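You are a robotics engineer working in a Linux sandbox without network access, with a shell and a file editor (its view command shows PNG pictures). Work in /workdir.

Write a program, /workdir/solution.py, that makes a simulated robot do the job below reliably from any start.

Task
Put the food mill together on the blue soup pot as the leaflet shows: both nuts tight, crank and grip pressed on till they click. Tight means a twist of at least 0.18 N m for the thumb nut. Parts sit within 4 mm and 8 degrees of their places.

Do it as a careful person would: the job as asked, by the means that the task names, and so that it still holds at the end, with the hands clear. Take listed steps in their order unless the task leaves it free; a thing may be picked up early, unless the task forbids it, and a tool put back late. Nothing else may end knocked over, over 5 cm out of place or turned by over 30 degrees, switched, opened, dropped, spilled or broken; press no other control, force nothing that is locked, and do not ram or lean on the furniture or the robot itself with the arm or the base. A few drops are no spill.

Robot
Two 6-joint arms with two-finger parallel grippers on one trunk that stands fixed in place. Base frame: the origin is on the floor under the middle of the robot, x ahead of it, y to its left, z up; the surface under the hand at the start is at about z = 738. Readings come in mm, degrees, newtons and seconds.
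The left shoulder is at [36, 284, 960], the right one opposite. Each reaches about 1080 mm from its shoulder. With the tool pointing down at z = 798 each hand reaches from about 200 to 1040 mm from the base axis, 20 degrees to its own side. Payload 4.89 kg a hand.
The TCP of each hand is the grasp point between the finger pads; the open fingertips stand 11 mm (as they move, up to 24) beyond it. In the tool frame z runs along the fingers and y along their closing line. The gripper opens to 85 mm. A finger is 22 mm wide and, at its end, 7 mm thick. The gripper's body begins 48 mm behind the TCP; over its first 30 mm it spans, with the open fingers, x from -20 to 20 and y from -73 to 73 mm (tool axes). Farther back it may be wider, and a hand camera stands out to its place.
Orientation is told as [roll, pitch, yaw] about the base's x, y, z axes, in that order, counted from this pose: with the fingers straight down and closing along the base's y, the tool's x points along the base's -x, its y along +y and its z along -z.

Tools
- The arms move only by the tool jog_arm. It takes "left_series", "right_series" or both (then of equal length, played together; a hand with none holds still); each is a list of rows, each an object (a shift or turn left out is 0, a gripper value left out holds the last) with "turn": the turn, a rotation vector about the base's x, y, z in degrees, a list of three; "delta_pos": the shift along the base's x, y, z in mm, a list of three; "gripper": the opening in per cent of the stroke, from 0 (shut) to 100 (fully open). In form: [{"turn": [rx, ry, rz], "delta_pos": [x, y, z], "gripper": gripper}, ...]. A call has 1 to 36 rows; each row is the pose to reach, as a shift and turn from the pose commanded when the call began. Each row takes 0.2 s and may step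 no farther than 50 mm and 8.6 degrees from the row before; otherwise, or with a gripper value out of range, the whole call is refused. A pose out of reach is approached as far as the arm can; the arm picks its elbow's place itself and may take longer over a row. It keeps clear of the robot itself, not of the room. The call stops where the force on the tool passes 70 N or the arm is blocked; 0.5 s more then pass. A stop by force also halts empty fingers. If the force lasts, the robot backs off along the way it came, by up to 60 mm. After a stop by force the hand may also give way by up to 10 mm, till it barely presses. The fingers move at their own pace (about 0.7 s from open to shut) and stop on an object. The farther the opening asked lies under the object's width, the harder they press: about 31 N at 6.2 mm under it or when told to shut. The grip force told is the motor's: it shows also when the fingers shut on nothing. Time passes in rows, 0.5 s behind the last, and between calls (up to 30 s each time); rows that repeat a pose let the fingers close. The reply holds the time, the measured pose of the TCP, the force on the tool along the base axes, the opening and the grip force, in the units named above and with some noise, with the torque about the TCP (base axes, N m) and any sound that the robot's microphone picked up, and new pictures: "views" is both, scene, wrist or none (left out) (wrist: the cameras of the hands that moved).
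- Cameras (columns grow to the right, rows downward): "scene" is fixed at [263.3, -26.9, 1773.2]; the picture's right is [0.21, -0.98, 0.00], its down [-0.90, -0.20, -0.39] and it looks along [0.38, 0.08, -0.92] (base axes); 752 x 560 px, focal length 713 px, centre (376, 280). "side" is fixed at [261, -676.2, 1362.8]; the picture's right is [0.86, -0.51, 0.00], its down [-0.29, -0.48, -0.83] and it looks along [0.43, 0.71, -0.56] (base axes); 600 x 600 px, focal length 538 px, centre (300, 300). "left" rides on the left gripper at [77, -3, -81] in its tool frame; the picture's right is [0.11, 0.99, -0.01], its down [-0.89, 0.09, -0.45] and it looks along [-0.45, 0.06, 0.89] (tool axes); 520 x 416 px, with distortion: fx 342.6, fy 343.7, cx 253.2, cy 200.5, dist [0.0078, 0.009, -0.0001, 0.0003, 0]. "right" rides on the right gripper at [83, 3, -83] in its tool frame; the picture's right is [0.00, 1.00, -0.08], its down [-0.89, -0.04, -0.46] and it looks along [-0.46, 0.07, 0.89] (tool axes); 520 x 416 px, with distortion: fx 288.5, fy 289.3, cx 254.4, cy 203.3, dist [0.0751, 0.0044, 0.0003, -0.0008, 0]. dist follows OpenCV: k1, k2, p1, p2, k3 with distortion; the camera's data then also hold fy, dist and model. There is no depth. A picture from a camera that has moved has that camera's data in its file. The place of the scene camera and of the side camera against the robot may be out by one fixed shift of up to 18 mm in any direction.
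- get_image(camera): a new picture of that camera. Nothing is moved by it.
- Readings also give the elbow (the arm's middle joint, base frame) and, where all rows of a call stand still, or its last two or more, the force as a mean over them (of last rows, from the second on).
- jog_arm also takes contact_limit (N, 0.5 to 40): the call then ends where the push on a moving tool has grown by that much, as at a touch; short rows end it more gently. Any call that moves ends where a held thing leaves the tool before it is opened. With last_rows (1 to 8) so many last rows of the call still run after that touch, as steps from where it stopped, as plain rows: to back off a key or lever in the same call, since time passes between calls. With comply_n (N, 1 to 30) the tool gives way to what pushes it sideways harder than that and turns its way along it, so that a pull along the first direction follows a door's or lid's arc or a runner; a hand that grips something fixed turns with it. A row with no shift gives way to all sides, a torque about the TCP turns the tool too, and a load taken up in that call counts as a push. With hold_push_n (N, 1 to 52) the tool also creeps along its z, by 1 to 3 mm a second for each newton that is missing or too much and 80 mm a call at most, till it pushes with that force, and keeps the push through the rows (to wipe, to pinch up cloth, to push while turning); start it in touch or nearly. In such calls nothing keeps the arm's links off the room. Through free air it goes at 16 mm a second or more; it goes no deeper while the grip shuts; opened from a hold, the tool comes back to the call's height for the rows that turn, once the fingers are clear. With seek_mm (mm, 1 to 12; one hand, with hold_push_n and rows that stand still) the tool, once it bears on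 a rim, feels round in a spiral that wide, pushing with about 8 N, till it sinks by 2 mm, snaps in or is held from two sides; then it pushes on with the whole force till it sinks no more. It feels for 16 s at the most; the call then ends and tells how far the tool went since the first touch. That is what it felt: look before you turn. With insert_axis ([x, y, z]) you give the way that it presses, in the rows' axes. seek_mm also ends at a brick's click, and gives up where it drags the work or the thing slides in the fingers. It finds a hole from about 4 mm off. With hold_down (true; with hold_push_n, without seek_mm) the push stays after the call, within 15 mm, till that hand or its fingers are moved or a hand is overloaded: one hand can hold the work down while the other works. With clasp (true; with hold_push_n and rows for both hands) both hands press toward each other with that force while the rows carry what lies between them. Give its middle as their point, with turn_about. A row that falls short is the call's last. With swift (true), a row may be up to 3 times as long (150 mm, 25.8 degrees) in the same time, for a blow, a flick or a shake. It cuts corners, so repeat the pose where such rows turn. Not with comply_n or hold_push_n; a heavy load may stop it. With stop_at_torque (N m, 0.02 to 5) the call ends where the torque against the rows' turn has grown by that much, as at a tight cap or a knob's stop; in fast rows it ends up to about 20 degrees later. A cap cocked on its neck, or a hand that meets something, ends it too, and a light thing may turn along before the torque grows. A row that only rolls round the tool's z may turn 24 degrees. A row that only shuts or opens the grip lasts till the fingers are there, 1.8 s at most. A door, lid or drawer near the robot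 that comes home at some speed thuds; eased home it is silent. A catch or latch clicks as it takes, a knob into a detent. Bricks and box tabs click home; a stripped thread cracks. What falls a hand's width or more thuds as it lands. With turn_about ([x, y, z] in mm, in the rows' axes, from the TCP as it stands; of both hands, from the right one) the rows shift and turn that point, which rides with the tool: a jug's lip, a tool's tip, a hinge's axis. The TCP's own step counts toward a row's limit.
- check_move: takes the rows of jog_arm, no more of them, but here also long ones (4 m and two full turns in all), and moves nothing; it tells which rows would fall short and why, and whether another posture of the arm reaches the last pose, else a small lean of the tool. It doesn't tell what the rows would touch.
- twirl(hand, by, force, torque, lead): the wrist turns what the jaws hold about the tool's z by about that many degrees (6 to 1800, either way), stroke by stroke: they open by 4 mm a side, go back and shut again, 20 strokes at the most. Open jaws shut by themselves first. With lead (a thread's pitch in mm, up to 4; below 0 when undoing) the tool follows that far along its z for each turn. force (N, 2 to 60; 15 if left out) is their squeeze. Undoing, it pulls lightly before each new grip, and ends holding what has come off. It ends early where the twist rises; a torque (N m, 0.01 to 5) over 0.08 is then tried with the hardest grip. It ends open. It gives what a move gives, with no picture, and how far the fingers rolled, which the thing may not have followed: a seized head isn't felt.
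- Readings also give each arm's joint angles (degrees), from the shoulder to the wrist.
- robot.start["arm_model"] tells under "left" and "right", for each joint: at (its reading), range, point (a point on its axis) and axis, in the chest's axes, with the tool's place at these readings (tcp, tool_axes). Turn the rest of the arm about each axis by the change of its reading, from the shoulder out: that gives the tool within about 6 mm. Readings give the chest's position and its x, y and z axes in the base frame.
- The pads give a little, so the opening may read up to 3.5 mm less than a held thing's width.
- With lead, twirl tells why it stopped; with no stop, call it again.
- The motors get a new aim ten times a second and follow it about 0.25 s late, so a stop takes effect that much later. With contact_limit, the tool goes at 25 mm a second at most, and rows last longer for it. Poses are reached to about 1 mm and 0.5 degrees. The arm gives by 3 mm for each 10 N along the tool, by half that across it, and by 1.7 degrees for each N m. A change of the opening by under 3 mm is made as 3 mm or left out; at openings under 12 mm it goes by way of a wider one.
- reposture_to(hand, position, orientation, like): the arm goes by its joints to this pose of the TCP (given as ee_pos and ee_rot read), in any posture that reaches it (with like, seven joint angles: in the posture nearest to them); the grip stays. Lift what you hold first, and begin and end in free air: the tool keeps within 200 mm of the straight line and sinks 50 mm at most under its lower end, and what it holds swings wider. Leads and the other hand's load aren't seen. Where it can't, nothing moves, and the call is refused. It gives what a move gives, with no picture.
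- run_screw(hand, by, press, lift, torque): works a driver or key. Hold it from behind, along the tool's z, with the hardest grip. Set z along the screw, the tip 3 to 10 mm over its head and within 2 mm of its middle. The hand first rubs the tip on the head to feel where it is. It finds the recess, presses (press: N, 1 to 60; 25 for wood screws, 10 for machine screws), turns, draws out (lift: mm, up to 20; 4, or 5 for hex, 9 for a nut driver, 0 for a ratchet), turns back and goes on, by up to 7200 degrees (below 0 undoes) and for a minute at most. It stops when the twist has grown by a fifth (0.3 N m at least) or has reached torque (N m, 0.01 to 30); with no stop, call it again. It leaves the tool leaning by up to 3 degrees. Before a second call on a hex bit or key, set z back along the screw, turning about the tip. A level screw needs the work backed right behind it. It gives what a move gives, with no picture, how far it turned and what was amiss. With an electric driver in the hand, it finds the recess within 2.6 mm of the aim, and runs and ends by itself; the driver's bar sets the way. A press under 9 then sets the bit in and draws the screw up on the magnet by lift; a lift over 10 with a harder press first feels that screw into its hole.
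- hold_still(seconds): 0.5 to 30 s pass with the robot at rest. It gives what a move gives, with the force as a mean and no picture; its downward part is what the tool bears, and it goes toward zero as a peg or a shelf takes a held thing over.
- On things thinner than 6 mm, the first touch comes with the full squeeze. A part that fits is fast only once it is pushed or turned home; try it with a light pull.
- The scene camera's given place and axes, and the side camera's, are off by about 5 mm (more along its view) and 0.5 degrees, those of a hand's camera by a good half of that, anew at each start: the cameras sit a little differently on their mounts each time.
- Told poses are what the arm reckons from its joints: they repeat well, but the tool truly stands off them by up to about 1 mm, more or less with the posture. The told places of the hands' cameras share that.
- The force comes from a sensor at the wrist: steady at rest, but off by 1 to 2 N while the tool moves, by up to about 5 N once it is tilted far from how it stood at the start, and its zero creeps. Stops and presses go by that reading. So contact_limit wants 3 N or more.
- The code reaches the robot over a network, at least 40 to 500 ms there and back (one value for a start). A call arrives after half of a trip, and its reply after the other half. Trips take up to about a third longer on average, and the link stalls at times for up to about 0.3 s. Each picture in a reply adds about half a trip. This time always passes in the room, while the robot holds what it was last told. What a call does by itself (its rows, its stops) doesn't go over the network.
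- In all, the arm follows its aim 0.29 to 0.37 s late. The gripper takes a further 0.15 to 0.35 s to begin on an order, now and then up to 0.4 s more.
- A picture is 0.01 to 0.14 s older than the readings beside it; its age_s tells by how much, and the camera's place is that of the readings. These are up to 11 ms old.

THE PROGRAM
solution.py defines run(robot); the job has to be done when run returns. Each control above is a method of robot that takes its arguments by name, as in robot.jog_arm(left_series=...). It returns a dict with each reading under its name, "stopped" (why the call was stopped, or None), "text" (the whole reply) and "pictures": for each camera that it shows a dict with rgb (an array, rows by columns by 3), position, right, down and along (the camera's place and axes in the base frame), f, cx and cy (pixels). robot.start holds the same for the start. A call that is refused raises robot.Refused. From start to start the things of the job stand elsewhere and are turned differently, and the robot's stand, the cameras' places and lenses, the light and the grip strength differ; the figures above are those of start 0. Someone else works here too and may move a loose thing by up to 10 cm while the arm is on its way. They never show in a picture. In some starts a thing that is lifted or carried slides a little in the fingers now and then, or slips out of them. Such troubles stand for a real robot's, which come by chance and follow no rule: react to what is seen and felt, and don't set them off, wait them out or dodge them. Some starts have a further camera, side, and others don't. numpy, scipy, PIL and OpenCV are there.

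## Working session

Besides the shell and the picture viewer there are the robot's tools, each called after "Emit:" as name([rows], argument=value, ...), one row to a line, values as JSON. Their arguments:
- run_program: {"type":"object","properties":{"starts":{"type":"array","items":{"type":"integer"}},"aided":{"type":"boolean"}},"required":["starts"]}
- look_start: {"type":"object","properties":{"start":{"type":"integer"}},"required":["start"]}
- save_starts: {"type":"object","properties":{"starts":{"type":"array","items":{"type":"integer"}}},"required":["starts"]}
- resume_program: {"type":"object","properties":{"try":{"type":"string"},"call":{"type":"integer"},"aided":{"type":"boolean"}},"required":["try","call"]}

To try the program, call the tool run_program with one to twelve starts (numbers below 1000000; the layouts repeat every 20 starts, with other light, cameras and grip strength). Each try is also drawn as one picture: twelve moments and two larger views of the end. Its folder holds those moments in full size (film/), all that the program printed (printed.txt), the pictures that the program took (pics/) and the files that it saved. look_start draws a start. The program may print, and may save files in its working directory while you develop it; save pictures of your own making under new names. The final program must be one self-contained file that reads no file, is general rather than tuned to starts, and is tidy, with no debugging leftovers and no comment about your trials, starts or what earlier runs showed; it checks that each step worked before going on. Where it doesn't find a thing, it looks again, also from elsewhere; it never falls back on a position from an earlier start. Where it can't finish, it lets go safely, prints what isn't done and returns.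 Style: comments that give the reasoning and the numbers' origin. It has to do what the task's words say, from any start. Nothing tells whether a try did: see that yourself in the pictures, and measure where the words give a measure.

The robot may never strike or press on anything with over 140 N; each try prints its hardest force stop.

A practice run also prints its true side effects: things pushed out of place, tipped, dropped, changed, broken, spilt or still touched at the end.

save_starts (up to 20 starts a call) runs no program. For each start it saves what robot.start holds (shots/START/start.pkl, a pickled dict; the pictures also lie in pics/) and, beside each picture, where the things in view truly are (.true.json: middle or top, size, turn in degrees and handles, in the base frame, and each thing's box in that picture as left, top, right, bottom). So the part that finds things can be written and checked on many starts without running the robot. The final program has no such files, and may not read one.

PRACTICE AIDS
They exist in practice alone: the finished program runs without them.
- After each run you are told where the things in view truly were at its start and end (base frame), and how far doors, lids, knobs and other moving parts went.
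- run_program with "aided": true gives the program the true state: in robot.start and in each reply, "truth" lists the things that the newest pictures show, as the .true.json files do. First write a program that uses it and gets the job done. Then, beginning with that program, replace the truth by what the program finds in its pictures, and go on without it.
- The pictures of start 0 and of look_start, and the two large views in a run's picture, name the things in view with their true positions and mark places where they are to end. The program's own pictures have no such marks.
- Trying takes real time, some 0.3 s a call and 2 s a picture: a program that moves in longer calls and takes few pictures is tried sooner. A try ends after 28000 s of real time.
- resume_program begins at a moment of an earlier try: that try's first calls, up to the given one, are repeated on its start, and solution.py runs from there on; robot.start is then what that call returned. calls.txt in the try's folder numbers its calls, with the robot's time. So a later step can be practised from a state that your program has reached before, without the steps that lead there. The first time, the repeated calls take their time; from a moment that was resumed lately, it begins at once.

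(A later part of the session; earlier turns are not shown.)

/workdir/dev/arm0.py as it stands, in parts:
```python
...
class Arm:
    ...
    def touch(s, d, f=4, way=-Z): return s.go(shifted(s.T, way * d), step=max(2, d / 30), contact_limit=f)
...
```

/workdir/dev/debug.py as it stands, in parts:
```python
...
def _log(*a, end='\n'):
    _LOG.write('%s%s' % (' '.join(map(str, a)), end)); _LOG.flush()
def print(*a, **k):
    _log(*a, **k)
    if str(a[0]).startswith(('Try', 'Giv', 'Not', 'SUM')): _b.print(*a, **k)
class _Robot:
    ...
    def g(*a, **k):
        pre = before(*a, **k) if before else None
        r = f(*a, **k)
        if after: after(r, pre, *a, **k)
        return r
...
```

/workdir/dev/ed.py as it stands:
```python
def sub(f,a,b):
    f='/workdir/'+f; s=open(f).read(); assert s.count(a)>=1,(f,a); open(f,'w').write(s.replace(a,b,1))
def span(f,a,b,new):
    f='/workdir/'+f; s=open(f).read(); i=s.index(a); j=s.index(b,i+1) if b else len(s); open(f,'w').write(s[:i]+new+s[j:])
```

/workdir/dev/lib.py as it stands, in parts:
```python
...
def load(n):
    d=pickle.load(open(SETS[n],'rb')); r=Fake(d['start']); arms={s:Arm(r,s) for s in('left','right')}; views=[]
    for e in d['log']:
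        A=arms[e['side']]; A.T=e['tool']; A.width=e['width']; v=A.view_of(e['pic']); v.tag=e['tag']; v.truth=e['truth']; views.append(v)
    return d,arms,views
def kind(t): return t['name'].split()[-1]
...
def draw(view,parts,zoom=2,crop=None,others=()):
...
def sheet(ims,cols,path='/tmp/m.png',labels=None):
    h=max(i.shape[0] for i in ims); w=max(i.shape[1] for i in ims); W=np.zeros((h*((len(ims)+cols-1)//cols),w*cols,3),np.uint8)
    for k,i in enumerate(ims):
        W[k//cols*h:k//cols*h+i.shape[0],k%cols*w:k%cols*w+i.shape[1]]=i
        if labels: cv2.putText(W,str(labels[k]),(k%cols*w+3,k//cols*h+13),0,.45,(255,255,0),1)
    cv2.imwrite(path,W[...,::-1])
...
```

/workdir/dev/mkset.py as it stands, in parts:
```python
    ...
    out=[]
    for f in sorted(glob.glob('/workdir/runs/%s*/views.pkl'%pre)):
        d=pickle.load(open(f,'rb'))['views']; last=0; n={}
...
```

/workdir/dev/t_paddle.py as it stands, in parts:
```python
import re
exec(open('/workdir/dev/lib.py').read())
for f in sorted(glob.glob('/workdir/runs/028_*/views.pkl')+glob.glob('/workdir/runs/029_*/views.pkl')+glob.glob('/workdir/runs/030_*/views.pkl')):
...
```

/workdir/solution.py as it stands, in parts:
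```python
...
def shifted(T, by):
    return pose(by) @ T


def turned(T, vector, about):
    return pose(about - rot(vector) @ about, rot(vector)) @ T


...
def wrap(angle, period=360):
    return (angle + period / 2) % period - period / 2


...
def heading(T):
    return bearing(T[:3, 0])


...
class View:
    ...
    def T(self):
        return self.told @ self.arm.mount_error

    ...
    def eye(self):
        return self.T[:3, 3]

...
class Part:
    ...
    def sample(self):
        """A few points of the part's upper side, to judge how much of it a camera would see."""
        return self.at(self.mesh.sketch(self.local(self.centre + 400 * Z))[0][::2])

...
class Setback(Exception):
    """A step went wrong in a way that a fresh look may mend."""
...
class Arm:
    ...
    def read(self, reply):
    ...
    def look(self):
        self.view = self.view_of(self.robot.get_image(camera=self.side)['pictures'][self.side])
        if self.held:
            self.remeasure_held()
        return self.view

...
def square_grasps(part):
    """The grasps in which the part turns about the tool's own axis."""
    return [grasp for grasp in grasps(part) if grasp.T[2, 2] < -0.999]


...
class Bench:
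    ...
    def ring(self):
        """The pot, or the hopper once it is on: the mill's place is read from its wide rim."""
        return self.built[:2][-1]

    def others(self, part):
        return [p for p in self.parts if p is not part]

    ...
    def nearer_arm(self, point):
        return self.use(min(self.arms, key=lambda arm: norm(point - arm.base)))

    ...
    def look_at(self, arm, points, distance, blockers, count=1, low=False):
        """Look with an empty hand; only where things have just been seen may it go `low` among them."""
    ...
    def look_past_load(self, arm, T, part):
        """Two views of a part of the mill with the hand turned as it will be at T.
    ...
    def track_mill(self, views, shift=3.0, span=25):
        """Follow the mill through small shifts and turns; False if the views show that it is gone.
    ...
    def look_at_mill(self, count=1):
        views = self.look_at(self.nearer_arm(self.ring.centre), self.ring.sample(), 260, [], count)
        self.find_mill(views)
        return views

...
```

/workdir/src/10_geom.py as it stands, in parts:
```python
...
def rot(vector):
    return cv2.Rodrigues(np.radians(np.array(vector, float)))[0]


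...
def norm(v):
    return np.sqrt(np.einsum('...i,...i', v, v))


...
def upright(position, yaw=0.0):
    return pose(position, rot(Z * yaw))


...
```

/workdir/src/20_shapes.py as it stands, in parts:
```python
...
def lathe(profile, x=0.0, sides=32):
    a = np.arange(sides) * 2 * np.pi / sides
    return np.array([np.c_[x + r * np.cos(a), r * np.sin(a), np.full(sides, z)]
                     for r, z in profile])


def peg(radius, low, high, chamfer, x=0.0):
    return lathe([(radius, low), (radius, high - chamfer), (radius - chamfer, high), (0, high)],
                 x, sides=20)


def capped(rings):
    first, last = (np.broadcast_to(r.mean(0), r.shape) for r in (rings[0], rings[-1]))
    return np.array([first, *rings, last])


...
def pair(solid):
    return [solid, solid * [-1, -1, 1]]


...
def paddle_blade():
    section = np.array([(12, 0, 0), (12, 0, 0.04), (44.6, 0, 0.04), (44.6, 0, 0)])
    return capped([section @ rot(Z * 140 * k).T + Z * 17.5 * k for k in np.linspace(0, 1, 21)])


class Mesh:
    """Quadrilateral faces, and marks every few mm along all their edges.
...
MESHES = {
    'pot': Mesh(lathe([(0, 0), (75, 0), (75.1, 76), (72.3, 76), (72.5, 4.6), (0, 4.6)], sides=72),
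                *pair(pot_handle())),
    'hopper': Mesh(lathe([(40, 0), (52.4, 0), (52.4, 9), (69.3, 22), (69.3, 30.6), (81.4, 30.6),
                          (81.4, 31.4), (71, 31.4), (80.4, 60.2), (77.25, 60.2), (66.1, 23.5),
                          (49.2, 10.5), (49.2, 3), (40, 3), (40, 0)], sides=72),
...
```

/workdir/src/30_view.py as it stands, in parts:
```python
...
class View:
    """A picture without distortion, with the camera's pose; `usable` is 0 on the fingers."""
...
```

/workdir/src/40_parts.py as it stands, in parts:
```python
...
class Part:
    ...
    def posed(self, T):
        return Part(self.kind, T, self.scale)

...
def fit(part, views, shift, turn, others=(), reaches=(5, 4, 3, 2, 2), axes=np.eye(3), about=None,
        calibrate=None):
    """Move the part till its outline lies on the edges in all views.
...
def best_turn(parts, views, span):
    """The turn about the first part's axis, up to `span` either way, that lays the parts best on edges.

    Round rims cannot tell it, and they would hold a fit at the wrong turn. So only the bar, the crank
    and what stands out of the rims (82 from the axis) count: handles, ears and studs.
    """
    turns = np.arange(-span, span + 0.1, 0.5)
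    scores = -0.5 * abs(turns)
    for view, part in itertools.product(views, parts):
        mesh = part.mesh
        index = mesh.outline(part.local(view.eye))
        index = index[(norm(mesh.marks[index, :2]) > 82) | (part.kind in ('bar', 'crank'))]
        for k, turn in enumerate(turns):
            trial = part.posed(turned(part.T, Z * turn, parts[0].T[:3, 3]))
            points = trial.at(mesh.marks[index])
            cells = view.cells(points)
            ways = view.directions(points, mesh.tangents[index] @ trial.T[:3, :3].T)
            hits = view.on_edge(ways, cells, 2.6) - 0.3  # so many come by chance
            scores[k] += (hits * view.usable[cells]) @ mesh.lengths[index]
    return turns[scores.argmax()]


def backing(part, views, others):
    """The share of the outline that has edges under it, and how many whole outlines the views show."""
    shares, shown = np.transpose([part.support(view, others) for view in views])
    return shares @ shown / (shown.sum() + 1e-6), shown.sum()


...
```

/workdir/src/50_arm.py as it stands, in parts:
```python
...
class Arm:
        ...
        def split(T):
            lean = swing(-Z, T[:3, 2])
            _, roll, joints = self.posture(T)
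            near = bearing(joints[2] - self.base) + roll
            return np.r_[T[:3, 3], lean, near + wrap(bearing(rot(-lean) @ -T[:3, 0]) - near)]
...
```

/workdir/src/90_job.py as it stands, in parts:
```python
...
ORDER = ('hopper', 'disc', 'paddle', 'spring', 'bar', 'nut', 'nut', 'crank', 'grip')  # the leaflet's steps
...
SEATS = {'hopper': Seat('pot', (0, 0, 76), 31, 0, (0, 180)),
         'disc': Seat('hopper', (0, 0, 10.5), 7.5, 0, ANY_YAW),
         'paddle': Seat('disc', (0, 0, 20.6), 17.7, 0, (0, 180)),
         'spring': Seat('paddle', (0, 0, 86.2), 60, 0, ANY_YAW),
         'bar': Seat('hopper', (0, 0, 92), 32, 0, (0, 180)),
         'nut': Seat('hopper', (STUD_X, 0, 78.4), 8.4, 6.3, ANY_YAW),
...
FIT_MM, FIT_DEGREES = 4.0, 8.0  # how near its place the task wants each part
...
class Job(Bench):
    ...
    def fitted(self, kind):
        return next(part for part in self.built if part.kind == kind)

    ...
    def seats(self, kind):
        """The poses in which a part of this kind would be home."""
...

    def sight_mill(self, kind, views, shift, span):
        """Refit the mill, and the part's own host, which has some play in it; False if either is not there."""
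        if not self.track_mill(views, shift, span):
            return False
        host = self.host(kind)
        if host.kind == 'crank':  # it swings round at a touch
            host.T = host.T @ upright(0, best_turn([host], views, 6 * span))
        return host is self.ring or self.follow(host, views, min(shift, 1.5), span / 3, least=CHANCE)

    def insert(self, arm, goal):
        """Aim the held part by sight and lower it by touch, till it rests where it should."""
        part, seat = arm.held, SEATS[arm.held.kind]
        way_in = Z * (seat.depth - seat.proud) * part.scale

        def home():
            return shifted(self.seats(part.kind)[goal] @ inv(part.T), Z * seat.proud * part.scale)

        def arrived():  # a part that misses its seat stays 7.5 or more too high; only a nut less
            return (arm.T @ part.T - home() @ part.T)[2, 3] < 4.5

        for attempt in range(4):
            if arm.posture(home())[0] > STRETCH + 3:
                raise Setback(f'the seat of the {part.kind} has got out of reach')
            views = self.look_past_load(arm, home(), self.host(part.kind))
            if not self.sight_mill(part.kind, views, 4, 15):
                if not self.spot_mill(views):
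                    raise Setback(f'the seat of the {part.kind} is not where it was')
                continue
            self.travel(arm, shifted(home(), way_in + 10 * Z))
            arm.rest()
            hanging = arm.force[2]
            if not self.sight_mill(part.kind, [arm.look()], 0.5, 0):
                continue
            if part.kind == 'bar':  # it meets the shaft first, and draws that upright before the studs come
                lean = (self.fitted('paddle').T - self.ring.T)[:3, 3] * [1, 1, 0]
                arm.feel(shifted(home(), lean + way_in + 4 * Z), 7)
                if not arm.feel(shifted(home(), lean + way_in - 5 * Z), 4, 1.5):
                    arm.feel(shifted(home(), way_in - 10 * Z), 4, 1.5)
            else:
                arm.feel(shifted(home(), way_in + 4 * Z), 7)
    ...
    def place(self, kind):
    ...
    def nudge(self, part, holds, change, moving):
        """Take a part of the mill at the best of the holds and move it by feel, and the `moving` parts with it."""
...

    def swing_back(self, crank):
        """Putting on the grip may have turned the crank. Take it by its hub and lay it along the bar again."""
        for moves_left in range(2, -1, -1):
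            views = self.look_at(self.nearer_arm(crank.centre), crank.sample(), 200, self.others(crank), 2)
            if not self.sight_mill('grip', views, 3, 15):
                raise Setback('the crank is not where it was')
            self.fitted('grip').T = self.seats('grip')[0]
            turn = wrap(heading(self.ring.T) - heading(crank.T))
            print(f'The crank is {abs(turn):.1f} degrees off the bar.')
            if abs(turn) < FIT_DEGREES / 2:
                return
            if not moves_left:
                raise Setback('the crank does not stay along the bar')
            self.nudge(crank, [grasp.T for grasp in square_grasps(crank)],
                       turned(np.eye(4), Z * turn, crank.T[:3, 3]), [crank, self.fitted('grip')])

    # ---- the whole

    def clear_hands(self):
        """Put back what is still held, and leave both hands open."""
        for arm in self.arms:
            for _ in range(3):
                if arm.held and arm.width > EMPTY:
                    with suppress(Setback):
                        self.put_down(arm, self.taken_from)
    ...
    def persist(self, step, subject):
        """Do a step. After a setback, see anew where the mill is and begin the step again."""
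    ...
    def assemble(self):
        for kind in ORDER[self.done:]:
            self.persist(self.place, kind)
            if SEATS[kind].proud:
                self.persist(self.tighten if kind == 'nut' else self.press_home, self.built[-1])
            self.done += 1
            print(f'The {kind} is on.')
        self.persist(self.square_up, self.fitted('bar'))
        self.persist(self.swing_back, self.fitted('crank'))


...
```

```bash
cd /workdir && python3 - <<'E'
exec(open('/workdir/dev/ed.py').read())
f='src/90_job.py'
sub(f,'''    def sight_mill(self, kind, views, shift, span):
        """Refit the mill, and the part's own host, which has some play in it; False if either is not there."""
        if not self.track_mill(views, shift, span):
            return False
        host = self.host(kind)
''','''    def sight_mill(self, host, views, shift, span):
        """Refit the mill, and one of its parts, which has some play in it; False if either is not there."""
        if not self.track_mill(views, shift, span):
            return False
''')
sub(f,"        part, seat = arm.held, SEATS[arm.held.kind]\n","        part, seat, host = arm.held, SEATS[arm.held.kind], self.host(arm.held.kind)\n")
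sub(f,"self.look_past_load(arm, home(), self.host(part.kind))","self.look_past_load(arm, home(), host)")
sub(f,"self.sight_mill(part.kind, views, 4, 15)","self.sight_mill(host, views, 4, 15)")
sub(f,"self.sight_mill(part.kind, [arm.look()], 0.5, 0)","self.sight_mill(host, [arm.look()], 0.5, 0)")
span(f,"    def swing_back(self, crank):","    # ---- the whole",'''    def swing_back(self, part):
        """Paddle and crank turn at a touch. Take the part on its axis and set it as the leaflet shows.

        Each gets half of the tolerance, for once the crank is on, the paddle goes round with it.
        """
        rotor = [p for p in self.built if p.kind in ('paddle', 'crank', 'grip')]
        rise = 10 if part.kind == 'paddle' else 0  # the bar leaves only the last 22 of its shaft free
        for moves_left in range(2, -1, -1):
            views = self.look_at(self.nearer_arm(part.centre), part.sample(), 200, self.others(part), 2)
            if not self.sight_mill(part, views, 3, 15):
                raise Setback(f'the {part.kind} is not where it was')
            if part.kind == 'crank':
                self.fitted('grip').T = self.seats('grip')[0]
            turn = min((wrap(heading(T) - heading(part.T)) for T in self.seats(part.kind)), key=abs)
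            print(f'The {part.kind} is {abs(turn):.1f} degrees off its place.')
            if abs(turn) < FIT_DEGREES / 2:
                return
            if not moves_left:
                raise Setback(f'the {part.kind} does not stay as it is set')
            self.nudge(part, [shifted(grasp.T, rise * Z) for grasp in square_grasps(part)],
                       turned(np.eye(4), Z * turn, part.T[:3, 3]), rotor)

''')
sub(f,'''        for kind in ORDER[self.done:]:
''','''        for kind in ORDER[self.done:]:
            if kind == 'crank':
                self.persist(self.swing_back, self.fitted('paddle'))
''')
E
cat > /tmp/askew.py <<'E'
_sb = Job.swing_back
def _askew(job, part):
    if part.kind == 'paddle' and not _S.get('askew'):
        _S['askew'] = a = 8 if int(job.ring.T[0, 3]) % 2 else -9
        job.look_at_mill()
        job.nudge(part, [shifted(g.T, 10 * Z) for g in square_grasps(part)], turned(np.eye(4), Z * a, part.T[:3, 3]), [])
        _log('ASKEW', a)
    return _sb(job, part)
Job.swing_back = _askew
E
grep -n "sight_mill" src/*.py; python3 build.py dev/debug.py /tmp/askew.py
```

```text
src/90_job.py:188:    def sight_mill(self, host, views, shift, span):
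src/90_job.py:211:            if not self.sight_mill(host, views, 4, 15):
src/90_job.py:218:            if not self.sight_mill(host, [arm.look()], 0.5, 0):
src/90_job.py:410:            if not self.sight_mill(part, views, 3, 15):
2143 lines
```

Emit:
run_program(starts=[196,199,200,205], aided=true)

```text
start 196: the program ran to its end; ended at 1337 s after 502 calls; force stops 0; side effects: none; picture: runs/032_start196/film.png
truly, at the start (base frame, mm): blue soup pot middle [707.0, -12.0, 770.0], turned -111.0 degrees; mill hopper middle [782.0, 342.0, 781.0], turned -108.0 degrees; sieve disc middle [777.0, -185.0, 755.0], turned 90.0 degrees; mill paddle middle [692.0, -418.0, 775.0], turned -1.0 degrees; mill spring middle [634.0, 379.0, 758.0], turned 28.0 degrees; bridge bar middle [791.0, -412.0, 746.0], turned 88.0 degrees; thumb nut middle [705.0, -171.0, 752.0], turned -164.0 degrees; thumb nut middle [576.0, -171.0, 752.0], turned 15.0 degrees; mill crank middle [603.0, -369.0, 757.0], turned 121.0 degrees; red crank grip middle [608.0, 269.0, 757.0], turned 86.0 degrees; beech board middle [752.0, 306.0, 740.0], turned -115.0 degrees; cherry board middle [711.0, -251.0, 740.0], turned -90.0 degrees
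truly, at the end (base frame, mm): blue soup pot middle [707.0, -10.0, 770.0], turned -110.0 degrees; mill hopper middle [680.0, 1.0, 814.0], turned -112.0 degrees; sieve disc middle [708.0, -10.0, 790.0], turned 101.0 degrees; mill paddle middle [708.0, -9.0, 823.0], turned 72.0 degrees; mill spring middle [709.0, -9.0, 820.0], turned 5.0 degrees; bridge bar middle [708.0, -10.0, 838.0], turned -111.0 degrees; thumb nut middle [739.0, 70.0, 850.0], turned 131.0 degrees; thumb nut middle [676.0, -90.0, 850.0], turned -51.0 degrees; mill crank middle [698.0, -33.0, 864.0], turned -112.0 degrees; red crank grip middle [688.0, -58.0, 880.0], turned 50.0 degrees
SUM done 9 calls 502 pics 127 cpu 85

start 199: the program ran to its end; ended at 1516 s after 568 calls; force stops 0; side effects: none; picture: runs/032_start199/film.png
truly, at the start (base frame, mm): blue soup pot middle [805.0, 43.0, 772.0], turned -4.0 degrees; mill hopper middle [789.0, 282.0, 783.0], turned -58.0 degrees; sieve disc middle [853.0, -133.0, 756.0], turned 116.0 degrees; mill paddle middle [884.0, -369.0, 782.0], turned -40.0 degrees; mill spring middle [601.0, 228.0, 759.0], turned -4.0 degrees; bridge bar middle [631.0, -264.0, 750.0], turned 127.0 degrees; thumb nut middle [877.0, -248.0, 753.0], turned -121.0 degrees; thumb nut middle [631.0, -366.0, 753.0], turned 144.0 degrees; mill crank middle [699.0, -151.0, 758.0], turned 160.0 degrees; red crank grip middle [610.0, 345.0, 758.0], turned -106.0 degrees; cherry board middle [760.0, -228.0, 741.0], turned -81.0 degrees; beech board middle [732.0, 298.0, 741.0], turned -76.0 degrees
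truly, at the end (base frame, mm): blue soup pot middle [775.0, 41.0, 772.0], turned -5.0 degrees; mill hopper middle [779.0, 70.0, 818.0], turned 173.0 degrees; sieve disc middle [775.0, 40.0, 793.0], turned 134.0 degrees; mill paddle middle [776.0, 40.0, 827.0], turned -10.0 degrees; mill spring middle [776.0, 39.0, 824.0], turned -47.0 degrees; bridge bar middle [776.0, 40.0, 843.0], turned 173.0 degrees; thumb nut middle [687.0, 50.0, 855.0], turned 108.0 degrees; thumb nut middle [863.0, 30.0, 855.0], turned 96.0 degrees; mill crank middle [750.0, 43.0, 869.0], turned 174.0 degrees; red crank grip middle [723.0, 46.0, 885.0], turned 60.0 degrees
SUM done 9 calls 568 pics 139 cpu 74

start 200: the program ran to its end; ended at 1626 s after 540 calls; force stops 0; side effects: none; picture: runs/032_start200/film.png
truly, at the start (base frame, mm): blue soup pot middle [696.0, 70.0, 773.0], turned -76.0 degrees; mill hopper middle [782.0, 299.0, 784.0], turned -59.0 degrees; sieve disc middle [761.0, -155.0, 758.0], turned 48.0 degrees; mill paddle middle [817.0, -295.0, 788.0], turned -127.0 degrees; mill spring middle [604.0, 324.0, 761.0], turned 63.0 degrees; bridge bar middle [648.0, -174.0, 753.0], turned 99.0 degrees; thumb nut middle [681.0, -345.0, 747.0], turned 98.0 degrees; thumb nut middle [726.0, -263.0, 755.0], turned -77.0 degrees; mill crank middle [549.0, -176.0, 760.0], turned 7.0 degrees; red crank grip middle [662.0, 420.0, 761.0], turned 169.0 degrees; beech board middle [737.0, 300.0, 743.0], turned -103.0 degrees; cherry board middle [688.0, -208.0, 743.0], turned -94.0 degrees
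truly, at the end (base frame, mm): blue soup pot middle [696.0, 71.0, 773.0], turned -75.0 degrees; mill hopper middle [667.0, 60.0, 817.0], turned -75.0 degrees; sieve disc middle [697.0, 69.0, 793.0], turned 75.0 degrees; mill paddle middle [697.0, 70.0, 826.0], turned -60.0 degrees; mill spring middle [696.0, 69.0, 823.0], turned 63.0 degrees; bridge bar middle [696.0, 69.0, 841.0], turned -74.0 degrees; thumb nut middle [719.0, -14.0, 852.0], turned 40.0 degrees; thumb nut middle [673.0, 151.0, 852.0], turned 2.0 degrees; mill crank middle [704.0, 46.0, 866.0], turned -73.0 degrees; red crank grip middle [712.0, 20.0, 882.0], turned 168.0 degrees
Trying again: the bar has been moved.
SUM done 9 calls 540 pics 139 cpu 73

start 205: the program ran to its end; ended at 1456 s after 517 calls; force stops 0; side effects: none; picture: runs/032_start205/film.png
truly, at the start (base frame, mm): blue soup pot middle [547.0, 139.0, 770.0], turned -99.0 degrees; mill hopper middle [605.0, 429.0, 780.0], turned -109.0 degrees; sieve disc middle [666.0, -22.0, 753.0], turned -53.0 degrees; mill paddle middle [748.0, -175.0, 784.0], turned -33.0 degrees; mill spring middle [469.0, 314.0, 756.0], turned -26.0 degrees; bridge bar middle [502.0, -265.0, 746.0], turned -87.0 degrees; thumb nut middle [492.0, -37.0, 750.0], turned 4.0 degrees; thumb nut middle [548.0, -269.0, 740.0], turned 94.0 degrees; mill crank middle [633.0, -283.0, 745.0], turned -177.0 degrees; red crank grip middle [479.0, 365.0, 755.0], turned -81.0 degrees; cherry board middle [618.0, -111.0, 738.0], turned -81.0 degrees; beech board middle [593.0, 385.0, 738.0], turned -88.0 degrees; food mill leaflet middle [898.0, 124.0, 857.0], turned -88.0 degrees
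truly, at the end (base frame, mm): blue soup pot middle [547.0, 139.0, 770.0], turned -99.0 degrees; mill hopper middle [517.0, 144.0, 816.0], turned -100.0 degrees; sieve disc middle [547.0, 139.0, 791.0], turned -33.0 degrees; mill paddle middle [548.0, 140.0, 825.0], turned 77.0 degrees; mill spring middle [547.0, 141.0, 822.0], turned -49.0 degrees; bridge bar middle [548.0, 140.0, 841.0], turned 80.0 degrees; thumb nut middle [563.0, 227.0, 853.0], turned -42.0 degrees; thumb nut middle [533.0, 51.0, 853.0], turned 54.0 degrees; mill crank middle [543.0, 114.0, 868.0], turned -100.0 degrees; red crank grip middle [538.0, 86.0, 884.0], turned -16.0 degrees; beech board middle [593.0, 385.0, 738.0], turned -88.0 degrees
SUM done 9 calls 517 pics 134 cpu 77
```

```bash
cd /workdir; for n in 196 199 200 205; do echo == $n; sed -n '/ASKEW/,/PLACE.*crank/p' runs/032_start$n/log.txt | grep -E "ASKEW|paddle" | cut -c1-130; done; grep -E "built.*paddle|follow.* paddle" runs/032_start200/log.txt | cut -c1-120; cat > /tmp/q.py <<'E'
exec(open('/workdir/dev/lib.py').read())
for f in sorted(glob.glob('/workdir/runs/032_*/views.pkl')):
    d=pickle.load(open(f,'rb')); out=[]; last=None
    for v in d['views']:
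        t={kind(t):t for t in v['truth']}; n=len(v['state']['built'])
        if n>=3 and 'paddle' in t and 'hopper' in t and norm(np.subtract(t['paddle']['centre'],t['hopper']['centre']))<36:
            a=wrap(t['paddle']['yaw']-t['hopper']['yaw'],180)
            if last is None or abs(a-last)>1: out.append('#%d:%+d'%(v['call'],a)); last=a
    print(f.split('/')[3],*out)
E
python3 /tmp/q.py
```

```text
== 196
ASKEW -9
SWING_BACK #371 t=1051 cpu=64 paddle[707.1  -9.2 782.6] y66.8 t0.0
    follow #375 paddle True d [0.8 0.2 0. ] [ 0.   0.  -6.7] 0.70/0.70 0.74/0.65
The paddle is 6.4 degrees off its place.
NUDGE #375 t=0 cpu=65 paddle[707.3  -8.7 782.6] y60.2 t0.0
    follow #390 paddle True d [-0.1  0.5  0. ] [0. 0. 2.] 0.78/0.71 0.82/0.59
The paddle is 2.1 degrees off its place.
== 199
ASKEW -9
SWING_BACK #422 t=1222 cpu=62 paddle[776.3  42.7 784.8] y171.3 t0.0
    follow #426 paddle True d [-1.9 -0.6  0. ] [ 0.   0.  -6.3] 0.69/0.77 0.73/0.77
The paddle is 4.6 degrees off its place.
NUDGE #426 t=0 cpu=63 paddle[774.6  42.9 784.8] y165.4 t0.0
    follow #439 paddle True d [ 0.4 -0.1  0. ] [0.  0.  0.4] 0.67/0.77 0.76/0.76
The paddle is 0.8 degrees off its place.
== 200
ASKEW 8
SWING_BACK #384 t=1275 cpu=60 paddle[694.8  72.1 784.3] y-88.3 t0.0
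    follow #388 paddle True d [-0.9 -1.5  0. ] [0.  0.  1.4] 0.59/0.76 0.57/0.64
The paddle is 5.3 degrees off its place.
NUDGE #388 t=0 cpu=61 paddle[694.6  70.7 784.3] y-86.7 t0.0
    follow #401 paddle True d [0.9 1.5 0. ] [ 0.   0.  -3.6] 0.54/0.73 0.60/0.63
The paddle is 3.6 degrees off its place.
== 205
ASKEW -9
SWING_BACK #362 t=1116 cpu=57 paddle[543.8 140.8 782.3] y75.7 t0.0
    follow #366 paddle True d [ 0.3 -0.7  0. ] [ 0.   0.  -4.8] 0.74/0.78 0.84/0.63
The paddle is 4.6 degrees off its place.
NUDGE #366 t=0 cpu=58 paddle[544.3 139.7 782.3] y71.2 t0.0
    follow #379 paddle True d [-0.3 -0.   0. ] [0.  0.  0.4] 0.73/0.79 0.81/0.63
The paddle is 0.5 degrees off its place.
    follow #125 paddle True d [-0.2 -0.1  0.5] [ 0.  -0.   0.1] 0.84/1.00
    built True paddle[696.2  71.2 784.3] y-78.7 t0.0
    follow #167 paddle True d [0.1 1.2 0. ] [ 0.   0.  -4.3] 0.74/0.96 0.71/0.99
    follow #171 paddle True d [ 0.  -0.6  0. ] [0. 0. 0.] 0.75/0.92
    follow #388 paddle True d [-0.9 -1.5  0. ] [0.  0.  1.4] 0.59/0.76 0.57/0.64
    follow #401 paddle True d [0.9 1.5 0. ] [ 0.   0.  -3.6] 0.54/0.73 0.60/0.63
    follow #421 paddle True d [ 0.8 -0.7  0. ] [0.  0.  0.5] 0.67/0.71 0.54/0.75
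    follow #425 paddle True d [0. 0. 0.] [0. 0. 0.] 0.73/0.48
032_start196 #145:+0 #373:-7 #388:-1 #422:+2 #494:+4
032_start199 #159:+1 #424:-9 #437:-4
032_start200 #145:-4 #307:-2 #375:+0 #386:+8 #399:+13 #518:+15
032_start205 #149:+1 #364:-8 #377:-4
```

```bash
cd /workdir && python3 - <<'E'
exec(open('/workdir/dev/ed.py').read())
sub('src/40_parts.py',"""So only the bar, the crank
    and what stands out of the rims (82 from the axis) count: handles, ears and studs.""","""So of pot and hopper only
    what stands out of the rims (82 from the axis) counts: handles, ears and studs.""")
sub('src/40_parts.py',"(part.kind in ('bar', 'crank'))]","(part.kind not in ('pot', 'hopper'))]")
sub('src/90_job.py',"""        if host.kind == 'crank':  # it swings round at a touch
""","""        if host.kind in ('paddle', 'crank'):  # they swing round at a touch
""")
E
cat > dev/t_paddle.py <<'E'
"""paddle yaw as sight_mill finds it, from wrong first guesses"""
import re,sys
pats=sys.argv[1:]
exec(open('/workdir/dev/lib.py').read()); E={}
for f in sorted(g for p in pats for g in glob.glob('/workdir/runs/%s*/views.pkl'%p)):
  log=open(f.replace('views.pkl','log.txt')).read(); d=pickle.load(open(f,'rb'))
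  for m in re.finditer(r'follow #(\d+) paddle True .*\] \S+/\S+ \S+/\S+\n',log):
    vs=[v for v in d['views'] if v['call']<=int(m[1])][-2:]; st=vs[1]['state']; V=[]; t={kind(t):t for v in vs for t in v['truth']}
    if 'paddle' not in t or 'hopper' not in t: continue
    for v in vs:
        a=st['arms'][v['side']=='right']; im=cv2.imdecode(v['png'],-1)
        V.append(View(im[...,:3].copy(),im[...,3].copy(),v['K'],v['told'],type('A',(),a)))
    es=[]; key=a['held'][0] if a['held'] else 'empty'
    for off in (0,-12,12):
        job=Job.__new__(Job); job.built=[Part(*p) for p in st['built']]; job.loose=[]; p=job.fitted('paddle'); p.T=p.T@upright(0,off)
        job.sight_mill(p,V,3,15); es.append(wrap(heading(p.T)-heading(job.ring.T)-t['paddle']['yaw']+t['hopper']['yaw'],180))
    E.setdefault(key,[]).append(es)
    if max(abs(np.array(es)-1.5))>3.5: print(f.split('/')[3],m[1],key,np.round(es,1))
for k,e in E.items(): print(k,len(e),'mean',np.mean(e,0),'sd',np.std(e,0))
E
python3 build.py dev/debug.py /tmp/askew.py; (python3 dev/t_paddle.py 028 029 > /tmp/p1.txt 2>&1 &); python3 dev/t_paddle.py 030 032; sleep 15; cat /tmp/p1.txt
```

```text
2143 lines
030_start196 375 crank [-17.1 -17.1 -11.7]
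032_start199 426 empty [37.6 37.6 35.4]
032_start200 167 spring [-2.7 -2.7 -2.7]
032_start200 401 empty [-26.4 -22.3  -5.7]
032_start205 399 crank [7.5 7.5 7.5]
spring 14 mean [-0.09 -0.1  -0.09] sd [0.96 0.96 0.95]
crank 14 mean [1.27 1.26 1.65] sd [5.34 5.34 4.04]
empty 8 mean [3.94 4.45 6.24] sd [16.09 15.12 11.47]
028_start179 429 crank [45.6  3.3 33. ]
028_start181 427 crank [7.  7.  6.9]
029_start177 362 crank [29.3  3.2 29.4]
029_start178 404 crank [ 4.4  4.4 -6.9]
spring 15 mean [0.16 0.16 0.16] sd [0.98 0.98 0.98]
crank 16 mean [6.56 2.47 5.05] sd [12.18  1.89 10.27]
```

```bash
cd /workdir && python3 - <<'E'
exec(open('/workdir/dev/ed.py').read())
sub('src/40_parts.py',"""So of pot and hopper only
    what stands out of the rims (82 from the axis) counts: handles, ears and studs.""","""So only the bar, the crank
    and what stands out of the rims (82 from the axis) count: handles, ears and studs.""")
sub('src/40_parts.py',"(part.kind not in ('pot', 'hopper'))]","(part.kind in ('bar', 'crank'))]")
sub('src/90_job.py',"""        if host.kind in ('paddle', 'crank'):  # they swing round at a touch
""","""        if host.kind == 'crank':  # it swings round at a touch
""")
E
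cat > dev/t_paddle.py <<'E'
"""paddle yaw by fits from several turns"""
import re,sys
pats=sys.argv[1:]
exec(open('/workdir/dev/lib.py').read()); E={}
for f in sorted(g for p in pats for g in glob.glob('/workdir/runs/%s*/views.pkl'%p)):
  log=open(f.replace('views.pkl','log.txt')).read(); d=pickle.load(open(f,'rb'))
  calls=[int(m[1]) for m in re.finditer(r'follow #(\d+) (paddle|crank) True .*\] \S+/\S+ \S+/\S+\n',log)]
  for call in calls:
    vs=[v for v in d['views'] if v['call']<=call][-2:]; st=vs[1]['state']; V=[]; t={kind(t):t for v in vs for t in v['truth']}
    if 'paddle' not in t or 'hopper' not in t: continue
    for v in vs:
        a=st['arms'][v['side']=='right']; im=cv2.imdecode(v['png'],-1)
        V.append(View(im[...,:3].copy(),im[...,3].copy(),v['K'],v['told'],type('A',(),a)))
    key=a['held'][0] if a['held'] else 'empty%d'%len(st['built'])
    if a['held']: continue
    job=Job.__new__(Job); job.built=[Part(*p) for p in st['built']]; job.loose=[]; p=job.fitted('paddle'); job.track_mill(V,3,15); O=job.others(p); R=[]
    for off in range(-15,16,5):
        q=fit(p.posed(p.T@upright(0,off)),V,(1.5,1.5,0),(0,0,5),O,(5,3,2,2)); R.append((backing(q,V,O)[0],wrap(heading(q.T)-heading(job.ring.T)-t['paddle']['yaw']+t['hopper']['yaw'],180)))
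    s,e=max(R); rival=max([r[0] for r in R if abs(r[1]-e)>4],default=0); E.setdefault(key,[]).append((e,s,s-rival))
    if abs(e-1.5)>2.5 or s-rival<.04 or key=='empty8': print(f.split('/')[3],call,key,'err %.1f share %.2f rival %.2f'%(e,s,rival))
for k,e in E.items(): print(k,len(e),'mean',np.mean(e,0),'sd',np.std(e,0))
E
(python3 dev/t_paddle.py 028 029 > /tmp/p1.txt 2>&1 &); python3 dev/t_paddle.py 030 032; sleep 15; cat /tmp/p1.txt
```

```text
032_start196 375 empty8 err 0.5 share 0.72 rival 0.65
032_start196 390 empty8 err 3.1 share 0.80 rival 0.69
032_start199 426 empty8 err 4.3 share 0.71 rival 0.66
032_start199 439 empty8 err 4.9 share 0.72 rival 0.68
032_start200 388 empty8 err 3.9 share 0.67 rival 0.61
032_start200 401 empty8 err 3.0 share 0.62 rival 0.61
032_start205 366 empty8 err 3.2 share 0.79 rival 0.71
032_start205 379 empty8 err 4.5 share 0.77 rival 0.70
empty10 15 mean [1.64 0.82 0.09] sd [1.03 0.05 0.03]
empty8 8 mean [3.43 0.73 0.06] sd [1.26 0.06 0.03]
029_start173 575 empty10 err 2.1 share 0.73 rival 0.72
029_start173 623 empty10 err 1.3 share 0.72 rival 0.71
029_start182 501 empty10 err -0.6 share 0.75 rival 0.73
empty10 19 mean [1.4  0.78 0.07] sd [0.99 0.04 0.03]
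```

```bash
cd /workdir && sed -i 's/V,(1.5,1.5,0),(0,0,5),O,(5,3,2,2))/V,1.5,(0,0,5),O,(5,3,2,2))/' dev/t_paddle.py; (python3 dev/t_paddle.py 028 029 > /tmp/p1.txt 2>&1 &); python3 dev/t_paddle.py 030 032; sleep 10; cat /tmp/p1.txt; cat > /tmp/q.py <<'E'
exec(open('/workdir/dev/lib.py').read()); ims=[]
for run,call in (('032_start200',401),('032_start205',379)):
    d=pickle.load(open(f'/workdir/runs/{run}/views.pkl','rb')); vs=[v for v in d['views'] if v['call']<=call][-2:]; st=vs[1]['state']; V=[]; t={kind(t):t for v in vs for t in v['truth']}
    for v in vs:
        a=st['arms'][v['side']=='right']; im=cv2.imdecode(v['png'],-1); V.append(View(im[...,:3].copy(),im[...,3].copy(),v['K'],v['told'],type('A',(),a)))
    job=Job.__new__(Job); job.built=[Part(*p) for p in st['built']]; job.loose=[]; p=job.fitted('paddle'); job.track_mill(V,3,15)
    p.T=upright(p.T[:3,3],t['paddle']['yaw']); q=fit(p,V,1.5,0,job.others(p))
    ims+=[draw(v,[q],2,330,job.others(p)) for v in V]
sheet(ims,4,'/tmp/v.png')
E
python3 /tmp/q.py
```

```text
032_start196 375 empty8 err 0.2 share 0.76 rival 0.65
032_start196 390 empty8 err 1.6 share 0.84 rival 0.75
032_start199 426 empty8 err 6.3 share 0.74 rival 0.67
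032_start199 439 empty8 err 8.0 share 0.75 rival 0.70
032_start200 388 empty8 err 2.4 share 0.69 rival 0.61
032_start200 401 empty8 err -4.5 share 0.64 rival 0.56
032_start205 366 empty8 err 2.5 share 0.80 rival 0.69
032_start205 379 empty8 err 3.2 share 0.80 rival 0.71
empty10 15 mean [1.58 0.83 0.09] sd [1.16 0.05 0.03]
empty8 8 mean [2.45 0.75 0.08] sd [3.55 0.06 0.02]
028_start176 551 empty10 err 4.0 share 0.76 rival 0.70
029_start173 575 empty10 err 2.5 share 0.74 rival 0.72
029_start182 501 empty10 err -0.7 share 0.75 rival 0.73
029_start187 516 empty10 err 0.1 share 0.80 rival 0.77
empty10 19 mean [1.47 0.8  0.07] sd [1.23 0.04 0.03]
```

View /tmp/v.png

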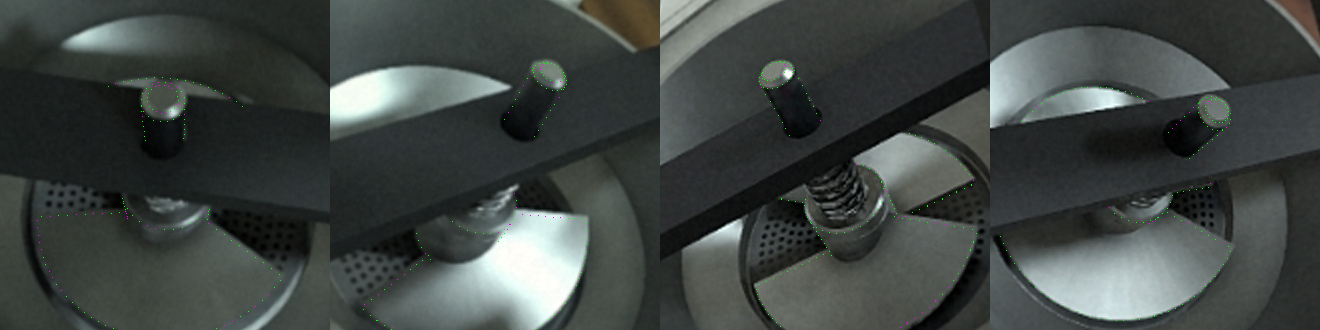

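```bash
cd /workdir && sed -i 's/V,1.5,(0,0,5),O,(5,3,2,2))/V,(1.5,1.5,0),(1.5,1.5,5),O,(5,3,2,2))/' dev/t_paddle.py; (python3 dev/t_paddle.py 028 029 > /tmp/p1.txt 2>&1 &); python3 dev/t_paddle.py 030 032; sleep 10; cat /tmp/p1.txt
```

```text
030_start195 480 empty10 err 2.5 share 0.82 rival 0.79
032_start196 375 empty8 err 0.6 share 0.72 rival 0.64
032_start196 390 empty8 err 3.0 share 0.80 rival 0.70
032_start199 426 empty8 err 4.6 share 0.71 rival 0.67
032_start199 439 empty8 err 4.8 share 0.71 rival 0.68
032_start200 388 empty8 err 3.2 share 0.67 rival 0.62
032_start200 401 empty8 err 3.0 share 0.64 rival 0.61
032_start205 366 empty8 err 3.2 share 0.77 rival 0.70
032_start205 379 empty8 err 4.2 share 0.76 rival 0.71
empty10 15 mean [1.43 0.83 0.09] sd [0.93 0.04 0.03]
empty8 8 mean [3.3  0.72 0.06] sd [1.25 0.05 0.02]
029_start173 575 empty10 err 2.0 share 0.73 rival 0.72
029_start173 623 empty10 err 0.8 share 0.75 rival 0.72
029_start178 508 empty10 err 1.0 share 0.77 rival 0.74
empty10 19 mean [1.27 0.8  0.08] sd [0.86 0.04 0.03]
```

```bash
cd /workdir && cat > /tmp/q.py <<'E'
import re
exec(open('/workdir/dev/lib.py').read()); C=[]
for f in sorted(g for p in ('030','032') for g in glob.glob('/workdir/runs/%s*/views.pkl'%p)):
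  log=open(f.replace('views.pkl','log.txt')).read(); d=pickle.load(open(f,'rb'))
  for m in re.finditer(r'follow #(\d+) (paddle|crank) True .*\] \S+/\S+ \S+/\S+\n',log):
    vs=[v for v in d['views'] if v['call']<=int(m[1])][-2:]; st=vs[1]['state']; V=[]; t={kind(t):t for v in vs for t in v['truth']}
    if 'paddle' not in t or any(a['held'] for a in st['arms']): continue
    for v in vs:
        a=st['arms'][v['side']=='right']; im=cv2.imdecode(v['png'],-1); V.append(View(im[...,:3].copy(),im[...,3].copy(),v['K'],v['told'],type('A',(),a)))
    job=Job.__new__(Job); job.built=[Part(*p) for p in st['built']]; job.loose=[]; p=job.fitted('paddle'); job.track_mill(V,3,15)
    C.append((upright(p.T[:3,3],t['paddle']['yaw']),p.scale,V,job.others(p),len(st['built'])))
for a0,a1,z0,z1 in ((0,140,0,17.5),(0,143,0,17.5),(0,146,0,17.5),(2,142,0,17.5),(2,145,0,17.5),(0,143,0,18.5),(0,140,0,18.5),(0,143,.8,18),(0,143,0,16.8)):
    sec=np.array([(12,0,0),(12,0,.04),(44.6,0,.04),(44.6,0,0)]); bl=capped([sec@rot(Z*(a0+(a1-a0)*k)).T+Z*(z0+(z1-z0)*k) for k in np.linspace(0,1,21)])
    MESHES['paddle']=Mesh(lathe([(7.3,18),(7.3,0),(14,0),(14,25.3),(0,25.3)]),peg(5,25.3,86.2,1.5),*pair(bl)); R={8:[],10:[]}
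    for T,s,V,O,n in C:
        q=fit(Part('paddle',T,s),V,(1.5,1.5,0),(0,0,5),O,(5,3,2,2)); R[n].append((wrap(heading(q.T)-heading(T)),backing(q,V,O)[0]))
    print(a0,a1,z0,z1,*['| err %+.1f sd %.1f share %.3f'%(np.mean(r,0)[0],np.std(r,0)[0],np.mean(r,0)[1]) for r in R.values()])
E
timeout 550 python3 /tmp/q.py
```

```text
0 140 0 17.5 | err +3.6 sd 1.0 share 0.726 | err +1.7 sd 1.1 share 0.817
0 143 0 17.5 | err +2.2 sd 1.3 share 0.715 | err +0.1 sd 1.7 share 0.800
0 146 0 17.5 | err -0.1 sd 2.0 share 0.706 | err -1.2 sd 3.0 share 0.787
2 142 0 17.5 | err +1.6 sd 1.0 share 0.725 | err -0.2 sd 1.1 share 0.819
2 145 0 17.5 | err +0.4 sd 1.3 share 0.712 | err -1.4 sd 2.0 share 0.803
0 143 0 18.5 | err +1.0 sd 1.4 share 0.706 | err -0.9 sd 1.5 share 0.800
0 140 0 18.5 | err +3.1 sd 0.9 share 0.720 | err +1.6 sd 1.0 share 0.815
0 143 0.8 18 | err +1.8 sd 1.0 share 0.708 | err -0.4 sd 1.3 share 0.807
0 143 0 16.8 | err +2.5 sd 1.3 share 0.723 | err +0.1 sd 1.9 share 0.800
```

```bash
cd /workdir && python3 - <<'E'
exec(open('/workdir/dev/ed.py').read())
sub('src/20_shapes.py',"rot(Z * 140 * k).T","rot(Z * (2 + 140 * k)).T")
f='src/90_job.py'
sub(f,'''        rotor = [p for p in self.built if p.kind in ('paddle', 'crank', 'grip')]
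''','''        others, rotor = self.others(part), [p for p in self.built if p.kind in ('paddle', 'crank', 'grip')]
''')
sub(f,"part.sample(), 200, self.others(part), 2)","part.sample(), 200, others, 2)")
sub(f,'''                self.fitted('grip').T = self.seats('grip')[0]
''','''                self.fitted('grip').T = self.seats('grip')[0]
            else:  # with one blade behind the bar, a fit finds the turn only from within some 5 degrees
                fits = (fit(part.posed(part.T @ upright(0, yaw)), views, (1.5, 1.5, 0), (0, 0, 5), others, (5, 3, 2, 2))
                        for yaw in range(-20, 21, 5))
                part.T = max(fits, key=lambda found: backing(found, views, others)[0]).T
''')
E
python3 build.py dev/debug.py /tmp/askew.py
```

```text
2147 lines
```

Emit:
run_program(starts=[200,198,203], aided=true)

```text
start 200: the program ran to its end; ended at 1683 s after 555 calls; force stops 0; side effects: none; picture: runs/033_start200/film.png
truly, at the start (base frame, mm): blue soup pot middle [696.0, 70.0, 773.0], turned -76.0 degrees; mill hopper middle [782.0, 299.0, 784.0], turned -59.0 degrees; sieve disc middle [761.0, -155.0, 758.0], turned 48.0 degrees; mill paddle middle [817.0, -295.0, 788.0], turned -127.0 degrees; mill spring middle [604.0, 324.0, 761.0], turned 63.0 degrees; bridge bar middle [648.0, -174.0, 753.0], turned 99.0 degrees; thumb nut middle [681.0, -345.0, 747.0], turned 98.0 degrees; thumb nut middle [726.0, -263.0, 755.0], turned -77.0 degrees; mill crank middle [549.0, -176.0, 760.0], turned 7.0 degrees; red crank grip middle [662.0, 420.0, 761.0], turned 169.0 degrees; beech board middle [737.0, 300.0, 743.0], turned -103.0 degrees; cherry board middle [688.0, -208.0, 743.0], turned -94.0 degrees
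truly, at the end (base frame, mm): blue soup pot middle [696.0, 70.0, 773.0], turned -74.0 degrees; mill hopper middle [667.0, 62.0, 817.0], turned -73.0 degrees; sieve disc middle [697.0, 71.0, 793.0], turned 67.0 degrees; mill paddle middle [697.0, 72.0, 826.0], turned -72.0 degrees; mill spring middle [696.0, 72.0, 823.0], turned 44.0 degrees; bridge bar middle [696.0, 71.0, 841.0], turned 107.0 degrees; thumb nut middle [720.0, -12.0, 852.0], turned 34.0 degrees; thumb nut middle [671.0, 152.0, 852.0], turned 3.0 degrees; mill crank middle [704.0, 48.0, 866.0], turned -73.0 degrees; red crank grip middle [712.0, 22.0, 882.0], turned -120.0 degrees
SUM done 9 calls 555 pics 144 cpu 73

start 198: the program ran to its end; ended at 1662 s after 518 calls; force stops 0; side effects: none; picture: runs/033_start198/film.png
truly, at the start (base frame, mm): blue soup pot middle [683.0, -100.0, 776.0], turned 9.0 degrees; mill hopper middle [675.0, 189.0, 787.0], turned 120.0 degrees; sieve disc middle [618.0, -256.0, 759.0], turned 2.0 degrees; mill paddle middle [783.0, -479.0, 785.0], turned -4.0 degrees; mill spring middle [654.0, 312.0, 762.0], turned 41.0 degrees; bridge bar middle [494.0, -342.0, 753.0], turned 151.0 degrees; thumb nut middle [702.0, -363.0, 756.0], turned 111.0 degrees; thumb nut middle [564.0, -486.0, 746.0], turned 74.0 degrees; mill crank middle [501.0, -486.0, 751.0], turned -78.0 degrees; red crank grip middle [519.0, 196.0, 762.0], turned -46.0 degrees; beech board middle [643.0, 199.0, 744.0], turned -90.0 degrees; cherry board middle [634.0, -324.0, 744.0], turned -96.0 degrees
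truly, at the end (base frame, mm): blue soup pot middle [684.0, -100.0, 776.0], turned 9.0 degrees; mill hopper middle [679.0, -68.0, 822.0], turned -172.0 degrees; sieve disc middle [685.0, -99.0, 797.0], turned 15.0 degrees; mill paddle middle [686.0, -99.0, 831.0], turned 6.0 degrees; mill spring middle [685.0, -99.0, 828.0], turned 17.0 degrees; bridge bar middle [685.0, -99.0, 847.0], turned -172.0 degrees; thumb nut middle [773.0, -87.0, 859.0], turned 79.0 degrees; thumb nut middle [595.0, -112.0, 859.0], turned 67.0 degrees; mill crank middle [660.0, -102.0, 874.0], turned -173.0 degrees; red crank grip middle [631.0, -106.0, 890.0], turned 34.0 degrees
SUM done 9 calls 518 pics 133 cpu 97

start 203: the program ran to its end; ended at 1446 s after 538 calls; force stops 0; side effects: none; picture: runs/033_start203/film.png
truly, at the start (base frame, mm): blue soup pot middle [791.0, 25.0, 779.0], turned -106.0 degrees; mill hopper middle [837.0, 358.0, 789.0], turned 163.0 degrees; sieve disc middle [834.0, -174.0, 762.0], turned 15.0 degrees; mill paddle middle [896.0, -372.0, 789.0], turned -117.0 degrees; mill spring middle [652.0, 374.0, 765.0], turned 70.0 degrees; bridge bar middle [718.0, -241.0, 757.0], turned -81.0 degrees; thumb nut middle [657.0, -379.0, 750.0], turned 79.0 degrees; thumb nut middle [672.0, -337.0, 760.0], turned -153.0 degrees; mill crank middle [631.0, -187.0, 764.0], turned -60.0 degrees; red crank grip middle [630.0, 239.0, 765.0], turned -152.0 degrees; cherry board middle [748.0, -220.0, 748.0], turned -88.0 degrees; beech board middle [772.0, 303.0, 748.0], turned -102.0 degrees
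truly, at the end (base frame, mm): blue soup pot middle [791.0, 25.0, 779.0], turned -104.0 degrees; mill hopper middle [821.0, 18.0, 824.0], turned 77.0 degrees; sieve disc middle [792.0, 24.0, 799.0], turned 43.0 degrees; mill paddle middle [792.0, 24.0, 833.0], turned -110.0 degrees; mill spring middle [791.0, 25.0, 830.0], turned 37.0 degrees; bridge bar middle [793.0, 25.0, 848.0], turned 77.0 degrees; thumb nut middle [772.0, -60.0, 860.0], turned 59.0 degrees; thumb nut middle [811.0, 109.0, 860.0], turned -71.0 degrees; mill crank middle [798.0, 50.0, 874.0], turned 76.0 degrees; red crank grip middle [805.0, 76.0, 890.0], turned -156.0 degrees
SUM done 9 calls 538 pics 135 cpu 70
```

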